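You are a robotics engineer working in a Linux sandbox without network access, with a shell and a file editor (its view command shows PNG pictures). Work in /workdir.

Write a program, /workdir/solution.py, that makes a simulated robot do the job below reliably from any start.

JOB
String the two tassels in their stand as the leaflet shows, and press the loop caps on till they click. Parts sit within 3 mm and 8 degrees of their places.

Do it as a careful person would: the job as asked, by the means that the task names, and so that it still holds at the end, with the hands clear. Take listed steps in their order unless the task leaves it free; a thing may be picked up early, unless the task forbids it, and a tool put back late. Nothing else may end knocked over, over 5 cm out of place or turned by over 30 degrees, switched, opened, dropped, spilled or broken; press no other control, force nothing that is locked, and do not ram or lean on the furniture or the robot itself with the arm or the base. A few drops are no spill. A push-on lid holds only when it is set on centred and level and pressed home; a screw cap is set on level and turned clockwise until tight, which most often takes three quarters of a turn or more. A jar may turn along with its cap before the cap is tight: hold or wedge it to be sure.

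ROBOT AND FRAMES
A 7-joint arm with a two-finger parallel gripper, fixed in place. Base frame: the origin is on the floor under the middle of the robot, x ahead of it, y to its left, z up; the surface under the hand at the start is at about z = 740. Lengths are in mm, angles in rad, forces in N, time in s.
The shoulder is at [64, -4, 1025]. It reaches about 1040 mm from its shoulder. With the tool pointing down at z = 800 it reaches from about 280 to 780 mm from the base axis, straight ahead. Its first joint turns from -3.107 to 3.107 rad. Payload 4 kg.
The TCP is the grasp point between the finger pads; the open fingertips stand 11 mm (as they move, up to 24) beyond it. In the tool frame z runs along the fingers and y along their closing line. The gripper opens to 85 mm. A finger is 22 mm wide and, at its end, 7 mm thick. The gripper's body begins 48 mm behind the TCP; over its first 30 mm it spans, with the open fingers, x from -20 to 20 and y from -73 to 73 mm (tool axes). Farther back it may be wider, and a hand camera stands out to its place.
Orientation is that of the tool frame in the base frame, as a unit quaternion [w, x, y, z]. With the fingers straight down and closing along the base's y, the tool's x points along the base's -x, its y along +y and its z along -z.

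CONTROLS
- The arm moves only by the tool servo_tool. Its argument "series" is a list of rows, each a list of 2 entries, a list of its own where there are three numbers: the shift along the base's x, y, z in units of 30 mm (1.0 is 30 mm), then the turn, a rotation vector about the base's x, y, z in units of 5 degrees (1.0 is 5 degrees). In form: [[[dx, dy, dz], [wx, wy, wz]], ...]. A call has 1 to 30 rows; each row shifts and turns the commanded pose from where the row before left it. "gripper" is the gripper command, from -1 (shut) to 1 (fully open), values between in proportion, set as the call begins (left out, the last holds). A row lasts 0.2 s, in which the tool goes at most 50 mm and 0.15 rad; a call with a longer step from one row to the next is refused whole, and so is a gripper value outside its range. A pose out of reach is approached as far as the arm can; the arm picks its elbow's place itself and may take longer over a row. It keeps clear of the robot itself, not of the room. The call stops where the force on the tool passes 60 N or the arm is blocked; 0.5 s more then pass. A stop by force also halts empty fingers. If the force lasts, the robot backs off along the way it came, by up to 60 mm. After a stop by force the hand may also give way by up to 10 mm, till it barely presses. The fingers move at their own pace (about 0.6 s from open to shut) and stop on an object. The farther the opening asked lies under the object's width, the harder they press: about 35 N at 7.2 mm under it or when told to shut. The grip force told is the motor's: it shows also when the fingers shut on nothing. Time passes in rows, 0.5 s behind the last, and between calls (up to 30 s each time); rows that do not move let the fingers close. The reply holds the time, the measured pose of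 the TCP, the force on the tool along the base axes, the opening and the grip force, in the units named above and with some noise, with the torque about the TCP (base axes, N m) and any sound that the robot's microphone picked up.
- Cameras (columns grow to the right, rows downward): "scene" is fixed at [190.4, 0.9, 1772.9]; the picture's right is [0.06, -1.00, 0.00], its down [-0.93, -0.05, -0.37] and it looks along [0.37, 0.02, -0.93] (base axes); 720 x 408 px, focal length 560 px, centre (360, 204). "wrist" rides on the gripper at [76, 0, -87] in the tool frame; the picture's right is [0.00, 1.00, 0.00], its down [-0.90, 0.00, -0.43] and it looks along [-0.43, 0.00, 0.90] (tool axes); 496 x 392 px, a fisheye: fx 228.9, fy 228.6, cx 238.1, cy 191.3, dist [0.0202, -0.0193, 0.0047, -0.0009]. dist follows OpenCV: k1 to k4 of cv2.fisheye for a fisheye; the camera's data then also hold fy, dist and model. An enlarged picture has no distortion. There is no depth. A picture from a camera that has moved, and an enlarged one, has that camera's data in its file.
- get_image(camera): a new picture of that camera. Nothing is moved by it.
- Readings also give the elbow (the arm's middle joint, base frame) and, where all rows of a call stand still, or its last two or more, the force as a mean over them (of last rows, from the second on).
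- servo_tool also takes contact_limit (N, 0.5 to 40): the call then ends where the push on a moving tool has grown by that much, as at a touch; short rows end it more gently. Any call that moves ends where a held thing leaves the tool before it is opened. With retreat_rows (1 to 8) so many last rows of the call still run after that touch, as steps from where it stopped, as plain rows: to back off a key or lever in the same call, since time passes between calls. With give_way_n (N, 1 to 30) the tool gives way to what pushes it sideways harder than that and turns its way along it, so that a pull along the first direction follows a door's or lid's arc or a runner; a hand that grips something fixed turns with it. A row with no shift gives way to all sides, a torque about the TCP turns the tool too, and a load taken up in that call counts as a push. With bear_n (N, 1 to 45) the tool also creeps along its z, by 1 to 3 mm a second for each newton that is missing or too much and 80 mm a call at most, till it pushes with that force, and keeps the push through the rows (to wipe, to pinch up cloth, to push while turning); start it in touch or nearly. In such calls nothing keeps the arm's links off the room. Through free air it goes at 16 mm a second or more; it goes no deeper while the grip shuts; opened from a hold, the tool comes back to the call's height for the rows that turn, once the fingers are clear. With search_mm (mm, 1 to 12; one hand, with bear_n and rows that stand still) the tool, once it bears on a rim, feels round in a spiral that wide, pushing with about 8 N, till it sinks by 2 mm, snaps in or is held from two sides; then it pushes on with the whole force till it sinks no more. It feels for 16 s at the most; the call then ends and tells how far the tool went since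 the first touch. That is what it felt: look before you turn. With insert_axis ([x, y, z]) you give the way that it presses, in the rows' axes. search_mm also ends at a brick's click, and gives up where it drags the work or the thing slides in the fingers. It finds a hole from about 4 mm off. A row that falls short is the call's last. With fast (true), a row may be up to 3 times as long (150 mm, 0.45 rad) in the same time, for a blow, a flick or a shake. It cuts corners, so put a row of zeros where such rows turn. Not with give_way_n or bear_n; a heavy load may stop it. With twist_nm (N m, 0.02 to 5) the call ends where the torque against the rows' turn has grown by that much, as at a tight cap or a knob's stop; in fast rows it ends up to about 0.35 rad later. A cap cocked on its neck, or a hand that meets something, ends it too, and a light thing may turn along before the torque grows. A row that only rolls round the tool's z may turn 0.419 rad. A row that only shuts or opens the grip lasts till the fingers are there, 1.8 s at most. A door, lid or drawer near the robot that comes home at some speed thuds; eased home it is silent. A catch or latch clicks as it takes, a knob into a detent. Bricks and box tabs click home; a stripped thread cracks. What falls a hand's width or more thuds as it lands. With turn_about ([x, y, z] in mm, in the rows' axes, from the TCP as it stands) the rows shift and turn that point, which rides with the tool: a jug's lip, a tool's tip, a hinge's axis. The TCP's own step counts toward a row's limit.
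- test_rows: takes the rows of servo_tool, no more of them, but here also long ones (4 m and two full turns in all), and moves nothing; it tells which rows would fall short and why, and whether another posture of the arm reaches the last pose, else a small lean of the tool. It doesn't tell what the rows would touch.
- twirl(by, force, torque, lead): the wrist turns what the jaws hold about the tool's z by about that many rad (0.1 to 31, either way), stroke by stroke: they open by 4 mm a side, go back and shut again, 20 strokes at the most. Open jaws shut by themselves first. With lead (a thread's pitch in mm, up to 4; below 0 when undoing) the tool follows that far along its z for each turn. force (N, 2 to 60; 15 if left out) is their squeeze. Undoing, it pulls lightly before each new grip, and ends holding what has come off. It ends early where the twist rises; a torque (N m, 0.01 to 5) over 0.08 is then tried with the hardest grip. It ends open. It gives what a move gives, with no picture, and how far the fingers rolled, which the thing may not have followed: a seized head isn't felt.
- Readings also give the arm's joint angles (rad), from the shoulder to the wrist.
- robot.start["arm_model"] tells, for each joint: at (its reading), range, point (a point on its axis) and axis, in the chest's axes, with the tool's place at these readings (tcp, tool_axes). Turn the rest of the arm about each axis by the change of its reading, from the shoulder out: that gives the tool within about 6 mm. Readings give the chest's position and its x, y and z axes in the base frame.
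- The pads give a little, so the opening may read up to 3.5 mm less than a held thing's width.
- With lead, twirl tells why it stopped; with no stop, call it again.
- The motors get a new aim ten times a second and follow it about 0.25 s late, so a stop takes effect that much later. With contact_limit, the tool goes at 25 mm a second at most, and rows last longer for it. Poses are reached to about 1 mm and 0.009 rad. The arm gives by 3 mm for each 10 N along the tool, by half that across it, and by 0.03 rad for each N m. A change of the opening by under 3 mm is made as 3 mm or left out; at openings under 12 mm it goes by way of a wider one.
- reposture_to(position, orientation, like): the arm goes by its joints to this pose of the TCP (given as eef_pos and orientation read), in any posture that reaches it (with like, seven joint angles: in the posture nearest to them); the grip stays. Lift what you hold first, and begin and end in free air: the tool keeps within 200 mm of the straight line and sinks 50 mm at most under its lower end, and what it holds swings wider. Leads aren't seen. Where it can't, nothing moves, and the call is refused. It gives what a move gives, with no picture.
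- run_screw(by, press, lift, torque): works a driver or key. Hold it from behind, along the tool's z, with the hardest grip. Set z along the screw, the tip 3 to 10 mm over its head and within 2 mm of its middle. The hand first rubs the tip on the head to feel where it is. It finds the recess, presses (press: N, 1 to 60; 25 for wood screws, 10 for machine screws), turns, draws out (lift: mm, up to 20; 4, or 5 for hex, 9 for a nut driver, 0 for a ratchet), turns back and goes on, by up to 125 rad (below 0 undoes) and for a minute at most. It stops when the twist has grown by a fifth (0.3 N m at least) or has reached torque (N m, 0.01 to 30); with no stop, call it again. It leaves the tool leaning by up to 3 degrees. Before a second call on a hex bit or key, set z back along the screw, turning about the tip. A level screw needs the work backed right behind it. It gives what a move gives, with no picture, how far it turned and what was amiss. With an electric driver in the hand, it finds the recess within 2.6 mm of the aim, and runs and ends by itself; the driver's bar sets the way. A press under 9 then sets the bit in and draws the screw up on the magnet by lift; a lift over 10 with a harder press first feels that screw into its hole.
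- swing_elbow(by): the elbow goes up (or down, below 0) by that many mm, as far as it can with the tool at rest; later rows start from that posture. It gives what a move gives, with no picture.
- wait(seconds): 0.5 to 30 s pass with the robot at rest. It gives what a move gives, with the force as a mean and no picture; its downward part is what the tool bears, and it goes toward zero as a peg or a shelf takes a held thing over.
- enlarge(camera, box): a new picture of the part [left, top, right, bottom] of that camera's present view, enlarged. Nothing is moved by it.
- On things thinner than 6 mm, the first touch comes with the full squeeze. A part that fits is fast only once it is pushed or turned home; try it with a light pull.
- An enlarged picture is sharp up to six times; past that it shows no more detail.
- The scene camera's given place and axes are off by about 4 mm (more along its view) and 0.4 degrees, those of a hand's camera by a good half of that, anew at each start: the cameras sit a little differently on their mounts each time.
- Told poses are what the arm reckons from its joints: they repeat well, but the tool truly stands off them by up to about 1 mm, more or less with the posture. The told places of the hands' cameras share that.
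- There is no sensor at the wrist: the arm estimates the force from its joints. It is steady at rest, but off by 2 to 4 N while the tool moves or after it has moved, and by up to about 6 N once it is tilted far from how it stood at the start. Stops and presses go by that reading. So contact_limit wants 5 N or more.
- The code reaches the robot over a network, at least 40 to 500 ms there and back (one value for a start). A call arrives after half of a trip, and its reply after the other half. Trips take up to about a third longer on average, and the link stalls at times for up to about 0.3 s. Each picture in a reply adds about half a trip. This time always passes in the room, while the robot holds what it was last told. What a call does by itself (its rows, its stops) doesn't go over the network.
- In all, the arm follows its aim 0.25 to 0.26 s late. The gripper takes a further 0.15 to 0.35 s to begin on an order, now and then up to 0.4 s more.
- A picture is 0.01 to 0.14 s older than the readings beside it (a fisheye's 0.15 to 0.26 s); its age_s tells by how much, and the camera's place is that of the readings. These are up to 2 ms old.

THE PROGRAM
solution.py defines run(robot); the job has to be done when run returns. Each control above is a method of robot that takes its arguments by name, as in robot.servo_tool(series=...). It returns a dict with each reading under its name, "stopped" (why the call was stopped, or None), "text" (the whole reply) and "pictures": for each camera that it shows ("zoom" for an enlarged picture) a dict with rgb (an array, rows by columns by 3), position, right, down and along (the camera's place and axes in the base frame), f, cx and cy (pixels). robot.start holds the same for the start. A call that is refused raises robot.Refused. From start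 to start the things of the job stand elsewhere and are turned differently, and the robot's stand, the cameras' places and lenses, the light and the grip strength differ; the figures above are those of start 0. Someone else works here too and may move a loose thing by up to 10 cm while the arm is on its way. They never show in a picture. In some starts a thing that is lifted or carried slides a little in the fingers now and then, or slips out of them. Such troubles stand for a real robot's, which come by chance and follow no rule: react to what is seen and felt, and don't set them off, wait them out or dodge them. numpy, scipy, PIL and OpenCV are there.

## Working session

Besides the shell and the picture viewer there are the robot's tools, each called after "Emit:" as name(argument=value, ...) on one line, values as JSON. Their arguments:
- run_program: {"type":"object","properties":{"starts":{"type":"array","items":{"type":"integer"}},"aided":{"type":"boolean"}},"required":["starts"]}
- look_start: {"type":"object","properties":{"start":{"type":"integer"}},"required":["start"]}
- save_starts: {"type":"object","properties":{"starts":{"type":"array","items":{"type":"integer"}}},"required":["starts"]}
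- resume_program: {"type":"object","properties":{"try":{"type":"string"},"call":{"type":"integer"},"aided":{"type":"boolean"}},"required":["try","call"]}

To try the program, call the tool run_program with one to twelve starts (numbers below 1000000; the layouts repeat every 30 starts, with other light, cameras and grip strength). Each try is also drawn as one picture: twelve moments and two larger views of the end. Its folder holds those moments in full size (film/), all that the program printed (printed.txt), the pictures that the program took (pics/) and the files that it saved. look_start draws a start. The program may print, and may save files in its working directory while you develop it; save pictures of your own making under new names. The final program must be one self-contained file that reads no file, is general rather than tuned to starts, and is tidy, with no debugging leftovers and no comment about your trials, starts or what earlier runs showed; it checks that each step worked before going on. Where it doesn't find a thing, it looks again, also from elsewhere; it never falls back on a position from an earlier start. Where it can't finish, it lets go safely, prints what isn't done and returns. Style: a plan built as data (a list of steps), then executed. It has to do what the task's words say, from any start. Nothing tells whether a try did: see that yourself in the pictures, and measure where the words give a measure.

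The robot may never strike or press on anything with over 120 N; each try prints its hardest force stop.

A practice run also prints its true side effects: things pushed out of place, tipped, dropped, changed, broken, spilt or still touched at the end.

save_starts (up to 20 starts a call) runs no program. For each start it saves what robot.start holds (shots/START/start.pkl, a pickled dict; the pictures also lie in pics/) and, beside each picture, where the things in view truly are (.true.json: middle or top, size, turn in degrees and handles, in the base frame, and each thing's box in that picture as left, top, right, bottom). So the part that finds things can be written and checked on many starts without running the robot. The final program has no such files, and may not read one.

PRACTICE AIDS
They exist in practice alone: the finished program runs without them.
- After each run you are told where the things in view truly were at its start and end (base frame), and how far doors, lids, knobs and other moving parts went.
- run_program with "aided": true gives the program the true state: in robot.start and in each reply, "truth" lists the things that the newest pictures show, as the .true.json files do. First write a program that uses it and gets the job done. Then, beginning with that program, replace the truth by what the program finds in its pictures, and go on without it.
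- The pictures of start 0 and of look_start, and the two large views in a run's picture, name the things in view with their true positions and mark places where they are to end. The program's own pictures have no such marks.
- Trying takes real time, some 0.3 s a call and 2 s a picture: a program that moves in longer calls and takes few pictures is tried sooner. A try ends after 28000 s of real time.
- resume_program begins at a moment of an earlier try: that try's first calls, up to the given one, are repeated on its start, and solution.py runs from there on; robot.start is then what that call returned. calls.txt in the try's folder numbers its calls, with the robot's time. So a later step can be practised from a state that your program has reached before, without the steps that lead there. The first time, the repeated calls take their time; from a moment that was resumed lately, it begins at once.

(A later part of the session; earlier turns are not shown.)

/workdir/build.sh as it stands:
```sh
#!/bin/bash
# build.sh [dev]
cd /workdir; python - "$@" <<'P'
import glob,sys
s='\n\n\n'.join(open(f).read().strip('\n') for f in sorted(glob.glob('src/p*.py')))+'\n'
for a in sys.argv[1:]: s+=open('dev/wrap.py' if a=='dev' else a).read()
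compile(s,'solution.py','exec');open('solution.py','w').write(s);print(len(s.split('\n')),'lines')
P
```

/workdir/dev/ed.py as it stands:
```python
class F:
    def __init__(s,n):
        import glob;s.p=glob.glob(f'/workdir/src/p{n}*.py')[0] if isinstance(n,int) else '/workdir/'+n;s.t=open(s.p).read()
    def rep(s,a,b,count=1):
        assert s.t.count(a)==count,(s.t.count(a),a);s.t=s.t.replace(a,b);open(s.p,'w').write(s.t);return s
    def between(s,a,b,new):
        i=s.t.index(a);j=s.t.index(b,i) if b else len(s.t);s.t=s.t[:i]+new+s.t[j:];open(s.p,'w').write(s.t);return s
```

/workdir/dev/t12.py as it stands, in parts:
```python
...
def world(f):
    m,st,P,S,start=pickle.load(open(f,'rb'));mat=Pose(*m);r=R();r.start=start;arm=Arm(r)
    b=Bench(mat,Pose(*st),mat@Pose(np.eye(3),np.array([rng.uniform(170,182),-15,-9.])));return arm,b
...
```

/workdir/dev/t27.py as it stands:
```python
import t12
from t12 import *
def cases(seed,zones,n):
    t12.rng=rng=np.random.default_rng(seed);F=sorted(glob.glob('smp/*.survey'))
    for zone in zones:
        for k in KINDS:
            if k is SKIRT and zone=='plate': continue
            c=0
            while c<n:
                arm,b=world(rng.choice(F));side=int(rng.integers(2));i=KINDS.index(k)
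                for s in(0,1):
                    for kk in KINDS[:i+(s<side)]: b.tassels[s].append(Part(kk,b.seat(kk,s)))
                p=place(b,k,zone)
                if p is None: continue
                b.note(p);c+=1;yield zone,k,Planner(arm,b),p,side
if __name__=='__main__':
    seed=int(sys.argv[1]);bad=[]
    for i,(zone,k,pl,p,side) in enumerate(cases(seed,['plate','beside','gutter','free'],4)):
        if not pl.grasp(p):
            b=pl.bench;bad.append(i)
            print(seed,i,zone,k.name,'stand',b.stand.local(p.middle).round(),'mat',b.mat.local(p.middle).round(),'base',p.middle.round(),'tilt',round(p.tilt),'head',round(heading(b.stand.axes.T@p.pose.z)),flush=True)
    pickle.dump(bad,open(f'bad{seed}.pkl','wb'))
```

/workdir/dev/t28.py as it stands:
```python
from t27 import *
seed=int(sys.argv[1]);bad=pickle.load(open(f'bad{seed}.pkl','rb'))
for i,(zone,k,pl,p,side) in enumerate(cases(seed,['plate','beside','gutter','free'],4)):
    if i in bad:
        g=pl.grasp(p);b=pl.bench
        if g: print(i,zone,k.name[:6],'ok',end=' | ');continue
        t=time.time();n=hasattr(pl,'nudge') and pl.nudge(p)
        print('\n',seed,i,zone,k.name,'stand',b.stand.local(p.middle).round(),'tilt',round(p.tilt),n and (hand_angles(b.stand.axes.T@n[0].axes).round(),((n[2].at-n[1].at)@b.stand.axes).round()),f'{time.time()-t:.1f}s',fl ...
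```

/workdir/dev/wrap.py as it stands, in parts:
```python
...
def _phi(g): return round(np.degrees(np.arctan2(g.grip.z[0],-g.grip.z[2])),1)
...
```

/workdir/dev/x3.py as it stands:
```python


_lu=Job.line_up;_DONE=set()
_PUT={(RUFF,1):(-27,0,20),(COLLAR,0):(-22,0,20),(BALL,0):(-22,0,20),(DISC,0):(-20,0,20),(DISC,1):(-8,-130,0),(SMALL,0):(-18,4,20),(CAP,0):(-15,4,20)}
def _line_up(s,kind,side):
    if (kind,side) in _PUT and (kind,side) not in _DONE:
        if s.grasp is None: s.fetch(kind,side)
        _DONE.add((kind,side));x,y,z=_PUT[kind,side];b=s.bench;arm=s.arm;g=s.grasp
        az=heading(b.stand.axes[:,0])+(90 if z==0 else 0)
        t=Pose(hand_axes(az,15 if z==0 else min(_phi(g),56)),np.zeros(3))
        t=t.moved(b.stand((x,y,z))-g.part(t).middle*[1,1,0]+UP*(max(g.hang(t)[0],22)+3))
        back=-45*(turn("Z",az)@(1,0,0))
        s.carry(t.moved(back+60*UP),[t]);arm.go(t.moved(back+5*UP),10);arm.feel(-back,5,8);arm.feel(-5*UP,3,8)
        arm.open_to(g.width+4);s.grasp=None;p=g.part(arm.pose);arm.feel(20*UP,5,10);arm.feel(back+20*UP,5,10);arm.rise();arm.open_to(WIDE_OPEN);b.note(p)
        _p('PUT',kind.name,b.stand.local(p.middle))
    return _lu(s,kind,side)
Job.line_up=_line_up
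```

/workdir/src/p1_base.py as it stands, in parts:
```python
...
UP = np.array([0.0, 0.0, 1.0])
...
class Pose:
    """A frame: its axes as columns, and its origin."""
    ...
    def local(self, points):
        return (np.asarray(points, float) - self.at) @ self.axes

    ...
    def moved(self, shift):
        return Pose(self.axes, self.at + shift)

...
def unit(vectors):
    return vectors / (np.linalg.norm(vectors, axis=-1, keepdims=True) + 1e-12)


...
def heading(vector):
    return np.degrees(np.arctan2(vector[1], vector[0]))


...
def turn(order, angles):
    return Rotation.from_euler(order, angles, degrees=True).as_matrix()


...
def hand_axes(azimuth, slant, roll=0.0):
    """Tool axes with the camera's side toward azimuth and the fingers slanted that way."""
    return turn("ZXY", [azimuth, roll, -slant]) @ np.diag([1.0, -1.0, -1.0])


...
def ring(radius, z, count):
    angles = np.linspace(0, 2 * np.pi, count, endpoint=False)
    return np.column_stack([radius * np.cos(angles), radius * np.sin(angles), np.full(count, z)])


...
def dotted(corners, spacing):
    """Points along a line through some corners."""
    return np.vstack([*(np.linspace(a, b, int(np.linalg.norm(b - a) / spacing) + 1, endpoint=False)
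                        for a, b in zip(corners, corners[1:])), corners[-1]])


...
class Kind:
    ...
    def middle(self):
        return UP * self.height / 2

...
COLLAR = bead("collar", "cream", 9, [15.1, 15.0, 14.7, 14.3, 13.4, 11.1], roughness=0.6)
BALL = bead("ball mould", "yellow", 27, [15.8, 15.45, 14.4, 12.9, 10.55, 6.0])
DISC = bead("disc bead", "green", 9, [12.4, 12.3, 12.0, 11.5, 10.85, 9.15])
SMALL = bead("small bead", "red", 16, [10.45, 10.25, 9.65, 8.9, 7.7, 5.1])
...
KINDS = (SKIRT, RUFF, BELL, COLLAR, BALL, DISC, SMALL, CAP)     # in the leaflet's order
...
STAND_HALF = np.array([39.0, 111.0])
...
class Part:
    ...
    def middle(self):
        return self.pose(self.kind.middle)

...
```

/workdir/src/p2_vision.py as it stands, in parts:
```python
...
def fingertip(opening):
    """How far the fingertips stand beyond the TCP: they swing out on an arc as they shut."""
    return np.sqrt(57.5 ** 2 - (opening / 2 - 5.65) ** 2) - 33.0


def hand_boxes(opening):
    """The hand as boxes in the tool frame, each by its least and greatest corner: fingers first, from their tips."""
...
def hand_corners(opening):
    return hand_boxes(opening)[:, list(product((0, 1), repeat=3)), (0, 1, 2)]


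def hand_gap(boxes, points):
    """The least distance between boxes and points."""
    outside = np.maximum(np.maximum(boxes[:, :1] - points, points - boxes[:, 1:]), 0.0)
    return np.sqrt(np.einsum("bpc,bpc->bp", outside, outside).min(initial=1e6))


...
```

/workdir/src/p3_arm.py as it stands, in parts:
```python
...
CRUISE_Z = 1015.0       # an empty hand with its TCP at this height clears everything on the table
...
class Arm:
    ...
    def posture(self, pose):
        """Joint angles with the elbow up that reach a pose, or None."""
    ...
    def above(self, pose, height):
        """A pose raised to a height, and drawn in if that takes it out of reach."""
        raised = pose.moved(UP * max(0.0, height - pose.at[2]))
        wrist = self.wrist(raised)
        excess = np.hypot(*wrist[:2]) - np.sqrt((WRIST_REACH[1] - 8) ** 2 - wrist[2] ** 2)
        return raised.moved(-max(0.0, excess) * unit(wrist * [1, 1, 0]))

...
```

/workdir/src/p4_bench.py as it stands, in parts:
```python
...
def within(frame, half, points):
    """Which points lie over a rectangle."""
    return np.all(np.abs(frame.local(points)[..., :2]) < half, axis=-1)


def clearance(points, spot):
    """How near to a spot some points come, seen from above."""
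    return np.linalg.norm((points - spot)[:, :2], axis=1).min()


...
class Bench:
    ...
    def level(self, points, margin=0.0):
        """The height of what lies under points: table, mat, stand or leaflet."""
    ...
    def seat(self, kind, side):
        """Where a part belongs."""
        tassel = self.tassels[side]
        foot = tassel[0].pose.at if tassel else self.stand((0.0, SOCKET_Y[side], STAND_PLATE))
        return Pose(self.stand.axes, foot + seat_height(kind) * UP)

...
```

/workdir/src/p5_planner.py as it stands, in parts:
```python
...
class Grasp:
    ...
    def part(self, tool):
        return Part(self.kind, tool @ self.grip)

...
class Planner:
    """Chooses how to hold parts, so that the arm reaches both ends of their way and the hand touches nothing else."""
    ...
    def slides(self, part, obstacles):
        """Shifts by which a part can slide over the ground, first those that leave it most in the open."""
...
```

```bash
cd /workdir; for s in 66 73 78; do echo == $s; grep -nE -A5 'PUT|nudge' runs/025_start$s/trace.txt | grep -vE 'inspect|grasp|low_way|look_at|^--' | sed 's/stopped servo_tool stopped in//; s/the force on the tool changed.*on the ro/touch/' | cut -c1-170 | head -34; done; grep -hE 'short' runs/025_start73/trace.txt | cut -c1-260 | head -8
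```

```text
== 66
167:807 PUT disc bead [  -6.3 -130.7   10.8]
168-816   measure [ -90.5 -131.7    4.5] tilt 0 err [-0.5  0.9  0.5] tilt 0 yaw -59.0 m 0.98
170-828   pick open 24.1 shift [ 0.7 -0.4  0.7] m 1.0
183:891 PUT small bead [-17.7   3.7  31.3]
184-895   reposture [-0.1  0.1 -0.   1.6  0.   1.2 -0.1]
185-904   measure [-101.3    5.4   28. ] tilt 0 err [-0.5  1.   0. ] tilt 0 yaw -5.0 m 0.97
188:904   nudge at [-17.8   4.   28. ] hand [-73.3  -7.2  57.2] by [66.9 -0.  -0. ] t 2.0 m 0.0
189-914   FAIL line_up the small bead had to be pushed into the open [0.97, 0.97]
191-932   measure None m 0.0
192-941   measure [-54.1  21.3  28. ] tilt 0 err [-0.3  1.   0. ] tilt 0 yaw 6.0 m 0.97
195:941   nudge None m 0.0
196-950   measure [-188.9 -238.3   -1. ] tilt 0 err [ 0.1  1.2 -0. ] tilt 180 yaw 86.0 m 0.99
198-961   pick open 20.2 shift [-0.6 -0.1 -0.6] m 1.0
241:1126   nudge at [ 52.7 -53.6   9.5] hand [  7.6 -23.3 -34.3] by [  -0.  -104.9    0. ] t 0.8 m 0.0
242-1136   FAIL line_up the loop cap had to be pushed into the open [0.59, 0.6, 0.59, 0.57, 0.62, 0.6, 0.57, 0.59]
244-1154   measure [-21.6  88.8   8.4] tilt 90 err [-0.8  0.5  0.4] tilt 92 yaw 18.0 m 0.96
== 73
136:609 PUT disc bead [-20.3  -0.4  27.6]
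137-618   measure [-103.1    1.2   24.5] tilt 0 err [-0.4  0.6  0.5] tilt 0 yaw -58.0 m 0.99
140:618   nudge at [-19.9  -0.1  24.5] hand [-112.4    4.1   55.3] by [ 57.9 -33.4   0. ] t 1.3 m 0.0
141-628   FAIL line_up the disc bead had to be pushed into the open [0.99, 0.93]
142-634   reposture [ 0.5  0.2  0.   1.6  0.   1.2 -0.1]
144-650   measure None m 0.0
145-659   measure [-63.4 -22.4  24. ] tilt 11 err [-0.7  1.  -0. ] tilt 0 yaw -60.0 m 0.9
148:659   nudge None m 0.0
149-668   measure [-115.9  430.9    3.3] tilt 1 err [-1.   0.2 -0.7] tilt 0 yaw -52.0 m 0.99
151-685   pick open 24.0 shift [0.5 0.2 1.4] m 1.0
164:724   nudge None m 0.0
166-804   measure [-63.4 -22.7  24.5] tilt 0 err [-0.6  0.7  0.5] tilt 0 yaw -60.0 m 0.91
169:804   nudge None m 0.0
171-880   measure [-63.4 -22.8  24.2] tilt 8 err [-0.7  0.6  0.2] tilt 0 yaw -60.0 m 0.91
174:880   nudge None m 0.0
176-956   measure [-63.4 -22.7  24.5] tilt 0 err [-0.7  0.7  0.5] tilt 0 yaw -60.0 m 0.9
179:956   nudge None m 0.0
181-1032   measure [-63.4 -22.8  24.8] tilt 14 err [-0.6  0.6  0.8] tilt 0 yaw -60.0 m 0.95
184:1032   nudge None m 0.0
186-1108   measure [-63.3 -22.6  24.5] tilt 0 err [-0.5  0.8  0.5] tilt 0 yaw -60.0 m 0.92
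189:1108   nudge None m 0.0
190-1117   reposture [-0.4 -0.   0.2  1.5  0.   1.5 -0. ]
192-1188   measure [-63.5 -22.4  24.5] tilt 0 err [-0.8  1.   0.5] tilt 0 yaw -60.0 m 0.93
195:1188   nudge None m 0.0
197-1264   measure [-63.4 -22.5  23.4] tilt 10 err [-0.6  0.9 -0.6] tilt 0 yaw -60.0 m 0.93
200:1264   nudge None m 0.0
202-1340   measure [-63.4 -22.6  24.5] tilt 0 err [-0.7  0.8  0.5] tilt 0 yaw -60.0 m 0.94
205:1340   nudge None m 0.0
207-1416   measure [-63.4 -22.7  24.5] tilt 0 err [-0.7  0.7  0.5] tilt 0 yaw -60.0 m 0.92
210:1416   nudge None m 0.0
211-1469 STEP take the hand clear t 1792.5 6
== 78
147:656 PUT disc bead [-19.4  -1.   27.3]
148-665   measure [-102.9   -0.9   24.5] tilt 0 err [-0.8 -1.   0.5] tilt 0 yaw -33.0 m 0.97
151:665   nudge at [-20.1  -1.7  24.5] hand [ 75.8  -3.4 -24.3] by [24.7 24.7 -0. ] t 1.3 m 0.0
152-675   FAIL line_up the disc bead had to be pushed into the open [0.97, 0.96]
154-693   measure [-84.6  18.4  25.2] tilt 19 err [-0.5 -0.6  1.2] tilt 0 yaw -44.0 m 0.96
157:693   nudge at [-1.8 17.6 25.2] hand [ 86.8  15.1 -24.4] by [15.5  4.1  0. ] t 1.4 m 0.0
158-703   FAIL line_up the disc bead had to be pushed into the open [0.96]
160-721   measure [-84.5  18.7  24.5] tilt 0 err [-0.4 -0.4  0.5] tilt 0 yaw -44.0 m 0.95
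163:721   nudge at [-1.7 17.8 24.5] hand [ 86.8  15.1 -24.4] by [15.5  4.1 -0. ] t 1.3 m 0.0
164-731   FAIL line_up the disc bead had to be pushed into the open [0.95, 0.94]
166-749   measure [-84.6  18.7  24.7] tilt 10 err [-0.5 -0.3  0.7] tilt 0 yaw -44.0 m 0.96
169:749   nudge at [-1.8 17.9 24.7] hand [ 86.8  15.1 -24.4] by [15.5  4.1  0. ] t 1.4 m 0.0
170-759   FAIL line_up the disc bead had to be pushed into the open [0.96]
172-777   measure [-84.8  18.7  24.5] tilt 0 err [-0.7 -0.4  0.5] tilt 0 yaw -44.0 m 0.98
175:777   nudge at [-1.9 17.9 24.5] hand [ 86.8  15.1 -24.4] by [15.5  4.1  0. ] t 1.3 m 0.0
176-787   FAIL line_up the disc bead had to be pushed into the open [0.98, 0.97]
178-805   measure [-84.7  18.6  24.5] tilt 0 err [-0.6 -0.4  0.5] tilt 0 yaw -44.0 m 0.99
181:805   nudge at [-1.9 17.8 24.5] hand [ 86.8  15.1 -24.4] by [15.5  4.1  0. ] t 1.3 m 0.0
182-815   FAIL line_up the disc bead had to be pushed into the open [0.99, 0.98]
184-833   measure [-84.5  18.7  24.5] tilt 0 err [-0.4 -0.4  0.5] tilt 0 yaw -44.0 m 0.99
187:833   nudge at [-1.7 17.9 24.5] hand [ 86.8  15.1 -24.4] by [15.5  4.1 -0. ] t 1.3 m 0.0
188-843   FAIL line_up the disc bead had to be pushed into the open [0.99, 0.97]
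190-861   measure [-84.5  18.7  24.5] tilt 0 err [-0.4 -0.4  0.5] tilt 0 yaw -44.0 m 1.0
193:861   nudge at [-1.7 17.8 24.5] hand [ 86.8  15.1 -24.4] by [15.5  4.1 -0. ] t 1.3 m 0.0
194-871   FAIL line_up the disc bead had to be pushed into the open [1.0, 0.98]
196-889   measure [-84.8  18.7  24.5] tilt 0 err [-0.7 -0.4  0.5] tilt 0 yaw -44.0 m 1.0
199:889   nudge at [-2.  17.9 24.5] hand [ 86.8  15.1 -24.4] by [15.5  4.1 -0. ] t 1.3 m 0.0
200-899   FAIL line_up the disc bead had to be pushed into the open [1.0, 0.95]
201-899 STEP take the hand clear t 1248.0 6
220   short would fall short: row 16 (row 16: joint 4 at its end (1 is at the shoulder); short by 11.0 mm and 0.0 rad; another posture of the arm reaches the last pose)
222   short would fall short: row 12 (row 12: joint 4 at its end (1 is at the shoulder); short by 11.0 mm and 0.0 rad; another posture of the arm reaches the last pose)
225   short would fall short: row 3 (row 3: joint 4 at its end (1 is at the shoulder); short by 11.0 mm and 0.0 rad; another posture of the arm reaches the last pose)
379   short would fall short: row 28 (row 28: joint 4 at its end (1 is at the shoulder); short by 8.0 mm and 0.0 rad; another posture of the arm reaches the last pose)
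488   short would fall short: row 16 (row 16: joint 4 at its end (1 is at the shoulder); short by 10.0 mm and 0.0 rad; another posture of the arm reaches the last pose)
490   short would fall short: row 12 (row 12: joint 4 at its end (1 is at the shoulder); short by 11.0 mm and 0.0 rad; another posture of the arm reaches the last pose)
493   short would fall short: row 3 (row 3: joint 4 at its end (1 is at the shoulder); short by 18.0 mm and 0.0 rad; another posture of the arm reaches the last pose)
```

```bash
cd /workdir/dev; python - <<'E'
from ed import F
F(5).between("    def slides(",None,'''    def slides(self, part, obstacles):
        """Shifts by which a part can slide into a freer place, first those that leave it most in the open."""
        bench, options = self.bench, []

        def room(spot):
            return -10.0 if within(bench.stand, STAND_HALF + 4, spot) else min(clearance(obstacles, spot), 45.0)

        for way in ring(1.0, 0.0, 36) @ bench.stand.axes.T:
            for length in np.cumsum(np.geomspace(3, 20, 28)):
                points, gain = part.points + length * way, room(part.middle + length * way) - room(part.middle)
                if np.any(bench.level(points, -1.5) > points[:, 2] + 3):
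                    break
                if gain > 8:
                    options.append((0.05 * length - gain, length * way))
        return [shift for _, shift in sorted(options, key=lambda option: option[0])]

    def nudge(self, part):
        """How shut fingers push a hemmed-in part toward the open: from high up, behind it, to the end; or None."""
        arm, bench, obstacles = self.arm, self.bench, self.bench.obstacles([part])
        boxes, corners = hand_boxes(0.0), hand_corners(0.0)

        def free(tool):
            near = obstacles[np.linalg.norm(obstacles - tool((0, 0, -150)), axis=1) < 230]
            return arm.posture(tool) is not None and hand_gap(boxes, tool.local(near)) > 2.5

        @cache
        def starts(bearing):
            """Poses behind the part with an edge of the fingertips square to a bearing."""
            way, across, _ = turn("Z", bearing).T
            found = []
            for aside, lean, tilt, spin in product((0, 5, -5), (0, 15, -15, 30, -30), (0, 20, 35, 48, 56), range(4)):
                axes = turn("ZX", [bearing, lean]) @ hand_axes(0.0, tilt) @ turn("Z", 90 * spin)
                tool = Pose(axes, part.middle - fingertip(0.0) * axes[:, 2] + aside * across)
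                tool = tool.moved(way * (np.min(part.points @ way) - np.max(tool(corners[:4]) @ way) - 4))
                swept = np.array([tool(corners), tool(corners) + part.kind.width * way])
                tool = tool.moved(UP * (np.max(bench.level(swept, 2) - swept[..., 2]) + 2.5))
                if tool(corners[:2])[..., 2].min() < part.middle[2] + 2 and free(tool):
                    found.append(tool)
            return found

        for shift in self.slides(part, obstacles):
            for start in starts(round(heading(shift), 1)):
                stroke = [arm.above(start, CRUISE_Z + 30), start, start.moved(shift + 5 * unit(shift))]
                if all(free(Pose(start.axes, at)) for at in dotted(np.array([pose.at for pose in stroke]), 12)[::-1]):
                    return stroke
        return None
''')
F(1).rep("from functools import cached_property","from functools import cache, cached_property")
E
(timeout 570 python t28.py 1 > /tmp/a.txt 2>&1 &  timeout 570 python t28.py 2 > /tmp/b.txt 2>&1; wait); cat /tmp/a.txt /tmp/b.txt | grep . | sed 's/array//g; s/  */ /g; s/[()]//g; s/\.,/,/g; s/stand //' | cut -c1-90
```

```text
 1 0 plate ruff [-6. 2. 26.] tilt 0 [70, -0, 20.], [-63, 23, 0.] 13.3s
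 1 6 plate bell mould [-8. -1. 39.] tilt 115 [80, 0, 20.], [-52, 9, -0.] 18.4s
 1 8 plate collar [ 5. -17. 25.] tilt 0 [-70, 18, 34.], [52, 9, -0.] 6.8s
 1 9 plate collar [-20. 2. 24.] tilt 0 [110, 0, -56.], [70, 25, -0.] 15.0s
 1 10 plate collar [-5. 9. 24.] tilt 0 [100, 0, -35.], [59, 10, 0.] 14.0s
 1 13 plate ball mould [11. 10. 36.] tilt 90 [-101, -26, 53.], [52, 9, -0.] 14.2s
 1 14 plate ball mould [-15. 3. 36.] tilt 88 [-90, 0, 48.], [82, 0, -0.] 13.8s
 1 16 plate disc bead [21. 12. 25.] tilt 0 [ 90, -0, -35.], [31, -0, -0.] 13.5s
 1 17 plate disc bead [-1. 2. 25.] tilt 0 [110, -0, -56.], [50, 18, 0.] 17.4s
 1 18 plate disc bead [ 8. -0. 25.] tilt 0 None 16.1s
 1 19 plate disc bead [-4. 7. 24.] tilt 0 [-90, -0, 48.], [67, -0, 0.] 15.1s
 1 20 plate small bead [-9. 22. 30.] tilt 90 None 5.0s
 1 21 plate small bead [32. -5. 31.] tilt 75 [-100, 0, 56.], [26, -5, 0.] 18.5s
 1 22 plate small bead [-19. -9. 28.] tilt 0 None 13.6s
 1 23 plate small bead [ 24. -23. 30.] tilt 90 None 8.1s
 1 25 plate loop cap [ 4. 4. 28.] tilt 90 None 20.5s
 1 26 plate loop cap [-23. 13. 28.] tilt 90 [ 90, 0, -35.], [74, 0, -0.] 17.7s
 1 27 plate loop cap [-16. 11. 32.] tilt 108 [ 90, -0, -35.], [67, 0, -0.] 21.4s
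 1 50 beside disc bead [ -19. -124. 4.] tilt 0 [-90, -15, 0.], [-74, 0, 0.] 1.1s
 1 51 beside disc bead [51. 75. 5.] tilt 0 [ -0, -15, 0.], [-0, 91, 0.] 1.2s
 1 61 gutter tassel skirt [253. -60. 18.] tilt 94 [-90, -0, 15.], [ -0, -220, -0.] 0.2s
62 gutter tassel ok | 63 gutter tassel ok | 
 1 89 gutter loop cap [253. 5. 7.] tilt 108 [-110, 0, 30.], [ -45, -124, 0.] 1.0s
 2 2 plate ruff [ 5. 6. 27.] tilt 0 [-90, 0, 48.], [91, -0, 0.] 0.2s
 2 4 plate bell mould [-19. 3. 34.] tilt 180 [110, -0, -20.], [77, 28, -0.] 18.0s
8 plate collar ok | 
 2 10 plate collar [ 13. -11. 24.] tilt 0 [110, -18, -34.], [46, 8, -0.] 9.8s
 2 11 plate collar [ 8. -11. 24.] tilt 0 [-90, -0, 48.], [60, 0, 0.] 12.3s
 2 16 plate disc bead [11. 2. 24.] tilt 0 None 14.2s
 2 17 plate disc bead [21. 21. 24.] tilt 0 [100, -0, -48.], [36, 6, -0.] 6.4s
 2 18 plate disc bead [23. 8. 24.] tilt 0 [-90, 0, 48.], [41, 0, 0.] 9.5s
 2 19 plate disc bead [-6. 14. 25.] tilt 0 None 10.8s
 2 20 plate small bead [-21. 14. 28.] tilt 0 [120, -0, -30.], [-66, 114, -0.] 4.1s
 2 21 plate small bead [12. 12. 31.] tilt 62 [ 90, 0, -35.], [36, -0, -0.] 13.7s
 2 22 plate small bead [ 1. -6. 28.] tilt 0 [-90, -0, 48.], [60, 0, 0.] 18.9s
 2 23 plate small bead [ 12. -20. 30.] tilt 90 [-100, -0, 48.], [41, -7, 0.] 8.6s
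 2 24 plate loop cap [25. -3. 28.] tilt 90 [-110, 0, 56.], [25, -9, 0.] 17.2s
 2 26 plate loop cap [21. 12. 28.] tilt 90 None 15.7s
49 beside disc b ok | 
 2 50 beside disc bead [ 9. -124. 5.] tilt 0 [-10, 0, 30.], [ 73, -13, -0.] 1.0s
 2 58 beside loop cap [51. 79. 8.] tilt 90 [ 0, -15, 0.], [-0, 82, -0.] 1.3s
 2 59 beside loop cap [ 51. -84. 8.] tilt 90 [ 0, -15, -0.], [ 0, -82, 0.] 1.2s
60 gutter tassel ok | 61 gutter tassel ok | 
 2 81 gutter disc bead [253. -11. 2.] tilt 50 [ 90, -0, -30.], [ -0, 259, -0.] 0.2s
 2 88 gutter loop cap [253. 166. -1.] tilt 90 [ 80, 35, -30.], [14, 81, 0.] 0.2s
 2 90 gutter loop cap [253. 121. 3.] tilt 108 [-180, -0, -35.], [ 0, 132, 0.] 0.2s
 2 91 gutter loop cap [253. -39. 5.] tilt 90 [-90, 0, 15.], [ -0, -239, -0.] 0.2s
```

```bash
cd /workdir/dev; python - <<'E'
from ed import F
F(5).rep("STAND_HALF + 4, spot","STAND_HALF + 2, spot")
F('dev/x3.py').rep("back=-45*","back=-25*").rep("min(_phi(g),56)","min(_phi(g),48)")
E
cd ..; ./build.sh dev dev/x3.py
```

```text
1858 lines
```

Emit:
run_program(starts=[73,121,75], aided=true)

```text
start 73: the program ran to its end; ended at 2657 s after 2291 calls; force stops 0; side effects: none; picture: runs/026_start73/film.png
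truly, at the start (base frame, mm): tassel skirt middle [645.0, 496.0, 841.0], turned -48.0 degrees; ruff middle [664.0, 46.0, 755.0], turned -12.0 degrees; bell mould middle [678.0, 301.0, 763.0], turned -44.0 degrees; collar middle [491.0, 412.0, 753.0], turned 11.0 degrees; ball mould middle [678.0, 229.0, 762.0], turned -136.0 degrees; disc bead middle [491.0, 514.0, 753.0], turned -52.0 degrees; small bead middle [607.0, 272.0, 757.0], turned -76.0 degrees; tassel skirt middle [709.0, -148.0, 841.0], turned -41.0 degrees; ruff middle [619.0, -222.0, 755.0], turned -134.0 degrees; bell mould middle [542.0, -198.0, 763.0], turned -106.0 degrees; collar middle [374.0, -160.0, 744.0], turned 123.0 degrees; ball mould middle [481.0, -91.0, 762.0], turned -45.0 degrees; disc bead middle [619.0, -52.0, 753.0], turned 37.0 degrees; small bead middle [697.0, -234.0, 757.0], turned 3.0 degrees; loop cap middle [405.0, 326.0, 748.0], turned -78.0 degrees; loop cap middle [723.0, 7.0, 757.0], turned -157.0 degrees
truly, at the end (base frame, mm): tassel skirt middle [523.0, 18.0, 861.0], turned 3.0 degrees; ruff middle [524.0, 149.0, 847.0], turned 17.0 degrees; bell mould middle [523.0, 148.0, 868.0], turned -127.0 degrees; collar middle [501.0, 84.0, 773.0], turned -36.0 degrees; ball mould middle [678.0, 229.0, 762.0], turned -136.0 degrees; disc bead middle [491.0, 514.0, 753.0], turned -52.0 degrees; small bead middle [607.0, 272.0, 757.0], turned -76.0 degrees; tassel skirt middle [524.0, 148.0, 861.0], turned 35.0 degrees; ruff middle [524.0, 18.0, 847.0], turned 31.0 degrees; bell mould middle [523.0, 18.0, 868.0], turned -97.0 degrees; collar middle [525.0, 148.0, 887.0], turned 103.0 degrees; ball mould middle [481.0, -91.0, 762.0], turned -45.0 degrees; disc bead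 middle [619.0, -52.0, 753.0], turned 37.0 degrees; small bead middle [697.0, -234.0, 757.0], turned 3.0 degrees; loop cap middle [405.0, 326.0, 748.0], turned -78.0 degrees; loop cap middle [723.0, 7.0, 757.0], turned -157.0 degrees
stand a skirt in the right socket: a move was cut short (stopped in row 5: the held thing left the tool; the commanded pose is now the measured one)
stand a skirt in the right socket: a move was cut short (stopped in row 5: the held thing left the tool; the commanded pose is now the measured one)
string the right collar: no collar is within the hand's reach
string the right collar: no collar is within the hand's reach
string the right collar: no collar is within the hand's reach
string the right collar: no collar is within the hand's reach
string the right collar: no collar is within the hand's reach
string the right collar: no collar is within the hand's reach
string the right collar: no collar is within the hand's reach
string the right collar: no collar is within the hand's reach
string the right collar: no collar is within the hand's reach
string the right collar: no collar is within the hand's reach
Not done: string the right collar; string the left ball mould; string the right ball mould; string the left disc bead; string the right disc bead; string the left small bead; string the right small bead; set the left loop cap on; press the left loop cap on; set the right loop cap on; press the right loop cap on

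start 121: the program ran to its end; ended at 2557 s after 1554 calls; force stops 0; side effects: none; picture: runs/026_start121/film.png
truly, at the start (base frame, mm): tassel skirt middle [705.0, 313.0, 841.0], turned -80.0 degrees; ruff middle [708.0, 79.0, 755.0], turned 155.0 degrees; bell mould middle [528.0, 135.0, 763.0], turned 28.0 degrees; collar middle [570.0, 307.0, 753.0], turned -108.0 degrees; ball mould middle [458.0, 145.0, 753.0], turned -22.0 degrees; disc bead middle [434.0, 67.0, 744.0], turned -73.0 degrees; small bead middle [482.0, 230.0, 750.0], turned -110.0 degrees; tassel skirt middle [719.0, -183.0, 841.0], turned 41.0 degrees; ruff middle [493.0, -261.0, 754.0], turned 29.0 degrees; bell mould middle [362.0, -289.0, 755.0], turned -117.0 degrees; collar middle [590.0, -345.0, 753.0], turned -28.0 degrees; ball mould middle [614.0, -469.0, 762.0], turned -3.0 degrees; disc bead middle [708.0, -404.0, 753.0], turned -109.0 degrees; small bead middle [703.0, -324.0, 757.0], turned -24.0 degrees; loop cap middle [636.0, 79.0, 757.0], turned 107.0 degrees; loop cap middle [644.0, -197.0, 757.0], turned 117.0 degrees
truly, at the end (base frame, mm): tassel skirt middle [575.0, -132.0, 861.0], turned -77.0 degrees; ruff middle [574.0, -2.0, 847.0], turned 144.0 degrees; bell mould middle [574.0, 0.0, 868.0], turned 36.0 degrees; collar middle [574.0, 0.0, 887.0], turned -37.0 degrees; ball mould middle [575.0, -1.0, 905.0], turned -125.0 degrees; disc bead middle [575.0, -1.0, 923.0], turned -52.0 degrees; small bead middle [575.0, -1.0, 936.0], turned -179.0 degrees; tassel skirt middle [575.0, -1.0, 861.0], turned 7.0 degrees; ruff middle [575.0, -131.0, 847.0], turned 138.0 degrees; bell mould middle [575.0, -131.0, 868.0], turned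 -38.0 degrees; collar middle [575.0, -131.0, 887.0], turned -9.0 degrees; ball mould middle [574.0, -132.0, 905.0], turned 25.0 degrees; disc bead middle [575.0, -132.0, 923.0], turned 28.0 degrees; small bead middle [575.0, -132.0, 936.0], turned -16.0 degrees; loop cap middle [575.0, -1.0, 961.0], turned -90.0 degrees; loop cap middle [575.0, -131.0, 961.0], turned 90.0 degrees
string the left collar: the collar had to be pushed into the open
string the left collar: the collar had to be pushed into the open
string the left collar: the collar had to be pushed into the open
string the left ball mould: the ball mould had to be pushed into the open
string the left disc bead: the disc bead is no longer where it was
string the left disc bead: the disc bead had to be pushed into the open
string the left disc bead: the disc bead had to be pushed into the open
string the right disc bead: a move was cut short (stopped in row 25: the held thing left the tool; the commanded pose is now the measured one)
string the right disc bead: a move was cut short (stopped in row 7: the held thing left the tool; the commanded pose is now the measured one)
set the left loop cap on: the loop cap had to be pushed into the open
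Both tassels are strung, and both caps have clicked.

start 75: the program ran to its end; ended at 2173 s after 1536 calls; force stops 0; side effects: none; picture: runs/026_start75/film.png
truly, at the start (base frame, mm): tassel skirt middle [567.0, 401.0, 841.0], turned -70.0 degrees; ruff middle [427.0, 579.0, 746.0], turned -72.0 degrees; bell mould middle [491.0, 473.0, 763.0], turned 71.0 degrees; collar middle [638.0, 485.0, 753.0], turned 108.0 degrees; ball mould middle [650.0, 334.0, 762.0], turned -98.0 degrees; disc bead middle [578.0, 311.0, 753.0], turned 26.0 degrees; small bead middle [732.0, 343.0, 757.0], turned -9.0 degrees; tassel skirt middle [695.0, -242.0, 841.0], turned -125.0 degrees; ruff middle [687.0, 101.0, 755.0], turned -142.0 degrees; bell mould middle [722.0, -148.0, 763.0], turned 76.0 degrees; collar middle [472.0, -286.0, 753.0], turned -112.0 degrees; ball mould middle [673.0, -26.0, 762.0], turned 115.0 degrees; disc bead middle [473.0, -145.0, 753.0], turned 82.0 degrees; small bead middle [725.0, -69.0, 757.0], turned 100.0 degrees; loop cap middle [637.0, 420.0, 757.0], turned -93.0 degrees; loop cap middle [454.0, -77.0, 757.0], turned -81.0 degrees
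truly, at the end (base frame, mm): tassel skirt middle [524.0, 200.0, 861.0], turned -133.0 degrees; ruff middle [523.0, 70.0, 847.0], turned -61.0 degrees; bell mould middle [524.0, 201.0, 868.0], turned 54.0 degrees; collar middle [524.0, 200.0, 887.0], turned 32.0 degrees; ball mould middle [503.0, 135.0, 782.0], turned -127.0 degrees; disc bead middle [578.0, 311.0, 753.0], turned 26.0 degrees; small bead middle [732.0, 343.0, 757.0], turned -9.0 degrees; tassel skirt middle [523.0, 70.0, 861.0], turned -42.0 degrees; ruff middle [524.0, 201.0, 847.0], turned -162.0 degrees; bell mould middle [524.0, 69.0, 868.0], turned 117.0 degrees; collar middle [523.0, 70.0, 887.0], turned -69.0 degrees; ball mould middle [523.0, 201.0, 905.0], turned 143.0 degrees; disc bead middle [473.0, -145.0, 753.0], turned 82.0 degrees; small bead middle [725.0, -69.0, 757.0], turned 100.0 degrees; loop cap middle [637.0, 420.0, 757.0], turned -93.0 degrees; loop cap middle [454.0, -77.0, 757.0], turned -81.0 degrees
string the left bell mould: the bell mould is no longer where it was
string the left collar: the collar had to be pushed into the open
string the left collar: the collar had to be pushed into the open
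string the right ball mould: no ball mould is within the hand's reach
string the right ball mould: no ball mould is within the hand's reach
string the right ball mould: no ball mould is within the hand's reach
string the right ball mould: no ball mould is within the hand's reach
string the right ball mould: no ball mould is within the hand's reach
string the right ball mould: no ball mould is within the hand's reach
string the right ball mould: no ball mould is within the hand's reach
string the right ball mould: no ball mould is within the hand's reach
string the right ball mould: no ball mould is within the hand's reach
string the right ball mould: no ball mould is within the hand's reach
Not done: string the right ball mould; string the left disc bead; string the right disc bead; string the left small bead; string the right small bead; set the left loop cap on; press the left loop cap on; set the right loop cap on; press the right loop cap on
```

```bash
cd /workdir; for s in 121 75 73; do echo == $s; grep -nE -A3 'PUT|nudge' runs/026_start$s/trace.txt | grep -vE 'inspect|grasp|low_way|look_at|^--|FAIL|reposture' | sed 's/stopped servo_tool stopped in//; s/the force on the tool changed.*on the ro*/touch/' | cut -c1-140 | head -$([ $s = 121 ] && echo 32 || echo 10); done; grep -E 'locate_stem' runs/026_start121/trace.txt
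```

```text
== 121
52:254 PUT ruff [-26.3   0.7  30.1]
54-267   measure [-110.1   -2.6   26.5] tilt 0 err [-0.1 -1.8  0.5] tilt 0 yaw 36.0 m 1.0
100:468 PUT collar [-19.2   0.2  31.9]
102-481   measure [-104.5   -1.5   24.5] tilt 0 err [ 0.5 -1.7  0.5] tilt 0 yaw -144.0 m 0.98
105:481   nudge at [-20.5  -0.3  24.5] hand [ 90.   0. -35.] by [74. -0. -0.] t 16.2 m 0.0
106-488    row 9: touch [541.9, -62.4, 795.1] [0.8, -0.1, 0.3]
112:509   nudge at [-1.9 -0.7 24.5] hand [-90.  -0.  35.] by [53.1 -0.   0. ] t 17.6 m 0.0
113-516    row 10: touch [560.3, -68.2, 795.3] [1.4, 2.2, 2.6]
119:537   nudge at [15.9 -0.1 24.5] hand [100.   0. -48.] by [40.7  7.2  0. ] t 12.4 m 0.0
122-565   measure None m 0.0
150:702 PUT ball mould [-21.6  -0.1  35.1]
151-711   measure [-105.1   -2.5   33.5] tilt 0 err [-0.  -1.7  0.5] tilt 0 yaw -94.0 m 1.0
154:711   nudge at [-21.1  -1.3  33.5] hand [-90.  -0.  35.] by [74.  0. -0.] t 15.7 m 0.0
157-739   measure None m 0.0
190:907 PUT disc bead [-20.1   0.1  27.4]
191-916   measure [-104.    -2.1   24.5] tilt 0 err [ 0.  -1.3  0.5] tilt 0 yaw -141.0 m 0.96
194:916   nudge at [-20.   -0.9  24.5] hand [-90.  -0.  35.] by [66.5 -0.   0. ] t 17.2 m 0.0
195-923    row 14: touch [563.4, -67.7, 795.8] [0.3, 2.7, 3.8]
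201:944   nudge at [16.7 -0.5 24.5] hand [126.1 -21.8 -45.9] by [38.9 14.1  0. ] t 11.0 m 0.0
204-972   measure None m 0.0
245:1195 PUT small bead [-17.8   3.   32.7]
246-1204   measure [-104.6   -0.3   28. ] tilt 0 err [ 0.5 -1.5  0. ] tilt 180 yaw 180.0 m 0.97
248-1217   pick open 19.8 shift [-0.5  0.8 -1.2] m 1.0
272:1327 PUT loop cap [-14.9   3.7  34.3]
273-1336   measure [-86.5   1.   28.5] tilt 90 err [-0.2 -1.5  0.5] tilt 90 yaw 97.0 m 0.91
276:1336   nudge at [-2.5  2.2 28.5] hand [100.   0. -48.] by [52.3  9.2 -0. ] t 20.5 m 0.0
279-1364   measure None m 0.0
== 75
44:239 PUT ruff [-27.7   0.6  28.7]
45-248   measure [-111.3   -1.3   26.5] tilt 0 err [1.2 0.4 0.5] tilt 0 yaw -159.0 m 1.0
97:496 PUT collar [-22.5   0.6  27.5]
98-505   measure [-105.9   -1.1   24.5] tilt 0 err [0.6 0.6 0.5] tilt 0 yaw 71.0 m 1.0
101:505   nudge at [-22.2   1.1  24.5] hand [-110.    0.   56.] by [ 69.5 -25.3  -0. ] t 15.6 m 0.0
109:546   nudge at [ 24.6 -16.6  24.5] hand [-73.9  21.8  45.9] by [36.1 -0.  -0. ] t 10.9 m 0.0
148:717 PUT ball mould [-21.8  -0.2  36.1]
149-726   measure [-104.7   -1.7   33.5] tilt 0 err [0.8 0.  0.5] tilt 0 yaw -127.0 m 1.0
152:726   nudge None m 0.0
153-735   measure [  65.4 -162.6   13.5] tilt 0 err [1.  0.3 0.5] tilt 0 yaw 115.0 m 1.0
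== 73
62:349 PUT ruff [-27.5   0.   29. ]
64-362   measure [-109.7    2.7   26.5] tilt 0 err [0.2 0.4 0.5] tilt 0 yaw -112.0 m 1.0
111:577 PUT collar [-22.3   0.2  26.6]
113-590   measure [-105.7    2.    24.5] tilt 0 err [0.2 0.7 0.5] tilt 0 yaw -36.0 m 1.0
116:590   nudge None m 0.0
117-599   measure [-233.4 -242.3   -4.5] tilt 0 err [0.  0.2 0.5] tilt 0 yaw 123.0 m 1.0
119-610   pick open 30.1 shift [-0.5 -0.7  1.1] m 1.0
131:646   nudge None m 0.0
132-664   measure None m 0.0
133-686   measure None m 0.01
202   locate_stem [ -0.5  65.7 202.4] m 0.99
318   locate_stem [  0.3 -65.1 202.1] m 0.99
368   locate_stem [ -0.1  65.7 202.8] m 1.0
420   locate_stem [  0.1 -65.1 202.8] m 1.0
598   locate_stem [ -0.5  66.3 203.4] m 0.99
655   locate_stem [  0.4 -65.1 202.8] m 1.0
771   locate_stem [ -0.3  65.9 204.8] m 0.97
821   locate_stem [  0.3 -64.9 203.4] m 1.0
1007   locate_stem [ -0.3  66.3 202.7] m 0.84
1140   locate_stem [  0.6 -65.  202.6] m 0.86
1227   locate_stem [ -0.6  65.7 203.3] m 0.97
1276   locate_stem [  0.2 -65.3 203.1] m 0.99
1396   locate_stem [ -0.2  65.7 205. ] m 0.99
1494   locate_stem [  1.2 -64.5 203.1] m 1.0
```

```bash
cd /workdir/dev; python - <<'E'
from ed import F
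F(5).rep('''            return -10.0 if within(bench.stand, STAND_HALF + 2, spot) else min(clearance(obstacles, spot), 45.0)
''','''            if within(bench.stand, STAND_HALF + 2, spot):       # the way off it leads on between the sockets
                return -10.0 - clearance(bench.stand([(STAND_HALF[0], 0.0, 0.0)]), spot)
            return min(clearance(obstacles, spot), 45.0)
''')
E
cat > t29.py <<'E'
from t27 import *
seed=int(sys.argv[1]);t12.rng=rng=np.random.default_rng(seed)
for f in sorted(glob.glob('smp/*.survey'))[seed::4][:7]:
    arm,b=world(f);k=[COLLAR,BALL,DISC,SMALL][rng.integers(4)]
    for s in(0,1):
        for kk in KINDS[:KINDS.index(k)]: b.tassels[s].append(Part(kk,b.seat(kk,s)))
    p=Part(k,Pose(np.eye(3),b.stand((rng.uniform(-22,0),rng.uniform(-8,8),20))));pl=Planner(arm,b);o=[b.stand.local(p.middle)[:2].round()]
    while within(b.stand,STAND_HALF,p.middle) and len(o)<5:
        n=pl.nudge(p)
        if not n:o.append(None);break
        d=n[2].at-n[1].at;p=Part(k,p.pose.moved(d-5*unit(d)));o.append(b.stand.local(p.middle)[:2].round())
    print(k.name,b.stand.at[:2].round(),*o,flush=True)
E
(timeout 570 python t29.py 0 > /tmp/a.txt 2>&1 &  timeout 570 python t29.py 1 > /tmp/b.txt 2>&1; wait); cat /tmp/a.txt /tmp/b.txt; cd ..; awk 'length>120{print FILENAME":"FNR": "$0}' src/*.py
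```

```text
disc bead [ 524. -116.] [-21.  -8.] [33.  2.] [50.  5.]
ball mould [ 284. -473.] [-2.  2.] [67.  2.]
disc bead [523.  84.] [-1.  5.] [34. -1.] [47. -6.]
small bead [ 524. -117.] [-19.   7.] [23.  7.] [45.  7.]
small bead [524. 135.] [-13.   5.] [42.  5.]
disc bead [ 524. -117.] [-21.   4.] [27.  4.] [48.  8.]
src/p3_arm.py:122:             return Pose(hand_axes(swing + twist, slant, roll), self.shoulder + turn("Z", swing) @ (ahead, aside, height))
src/p4_bench.py:84:             [on_socket, within(self.stand, STAND_HALF + margin, points), within(self.mat, MAT_HALF + margin, points), on_card],
src/p4_bench.py:85:             [MAT_Z + STAND_TOP, MAT_Z + STAND_PLATE, MAT_Z, TABLE_Z + (on_leaflet[0] + margin) / np.tan(np.radians(LEAFLET_LEAN))],
src/p5_planner.py:53:             while pose.at[2] < ceiling and (self.arm.posture(pose) is None or hand_gap(boxes, pose.local(obstacles)) < 25):
src/p5_planner.py:93:         angles = np.array(list(product(range(0, 360, 10), slants[(-56 < slants) & (slants < 105)] if direct else slants)))
src/p5_planner.py:194:             if clear and self.descent_cost(grasp, tool, obstacles) < np.inf and (side is None or self.grasp(part, side)):
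src/p6_job.py:65:         stand, match = fit(stand, arm.look_from_two_sides(stand(STAND_PLATE * UP), 135), stand_edges, (5, 3, 2, 1), level)
src/p6_job.py:352:         while arm.clicks == self.clicks and arm.reply["wrist_force"][2] - unloaded < PRESS and start.at[2] - arm.pose.at[2] < 9:
```

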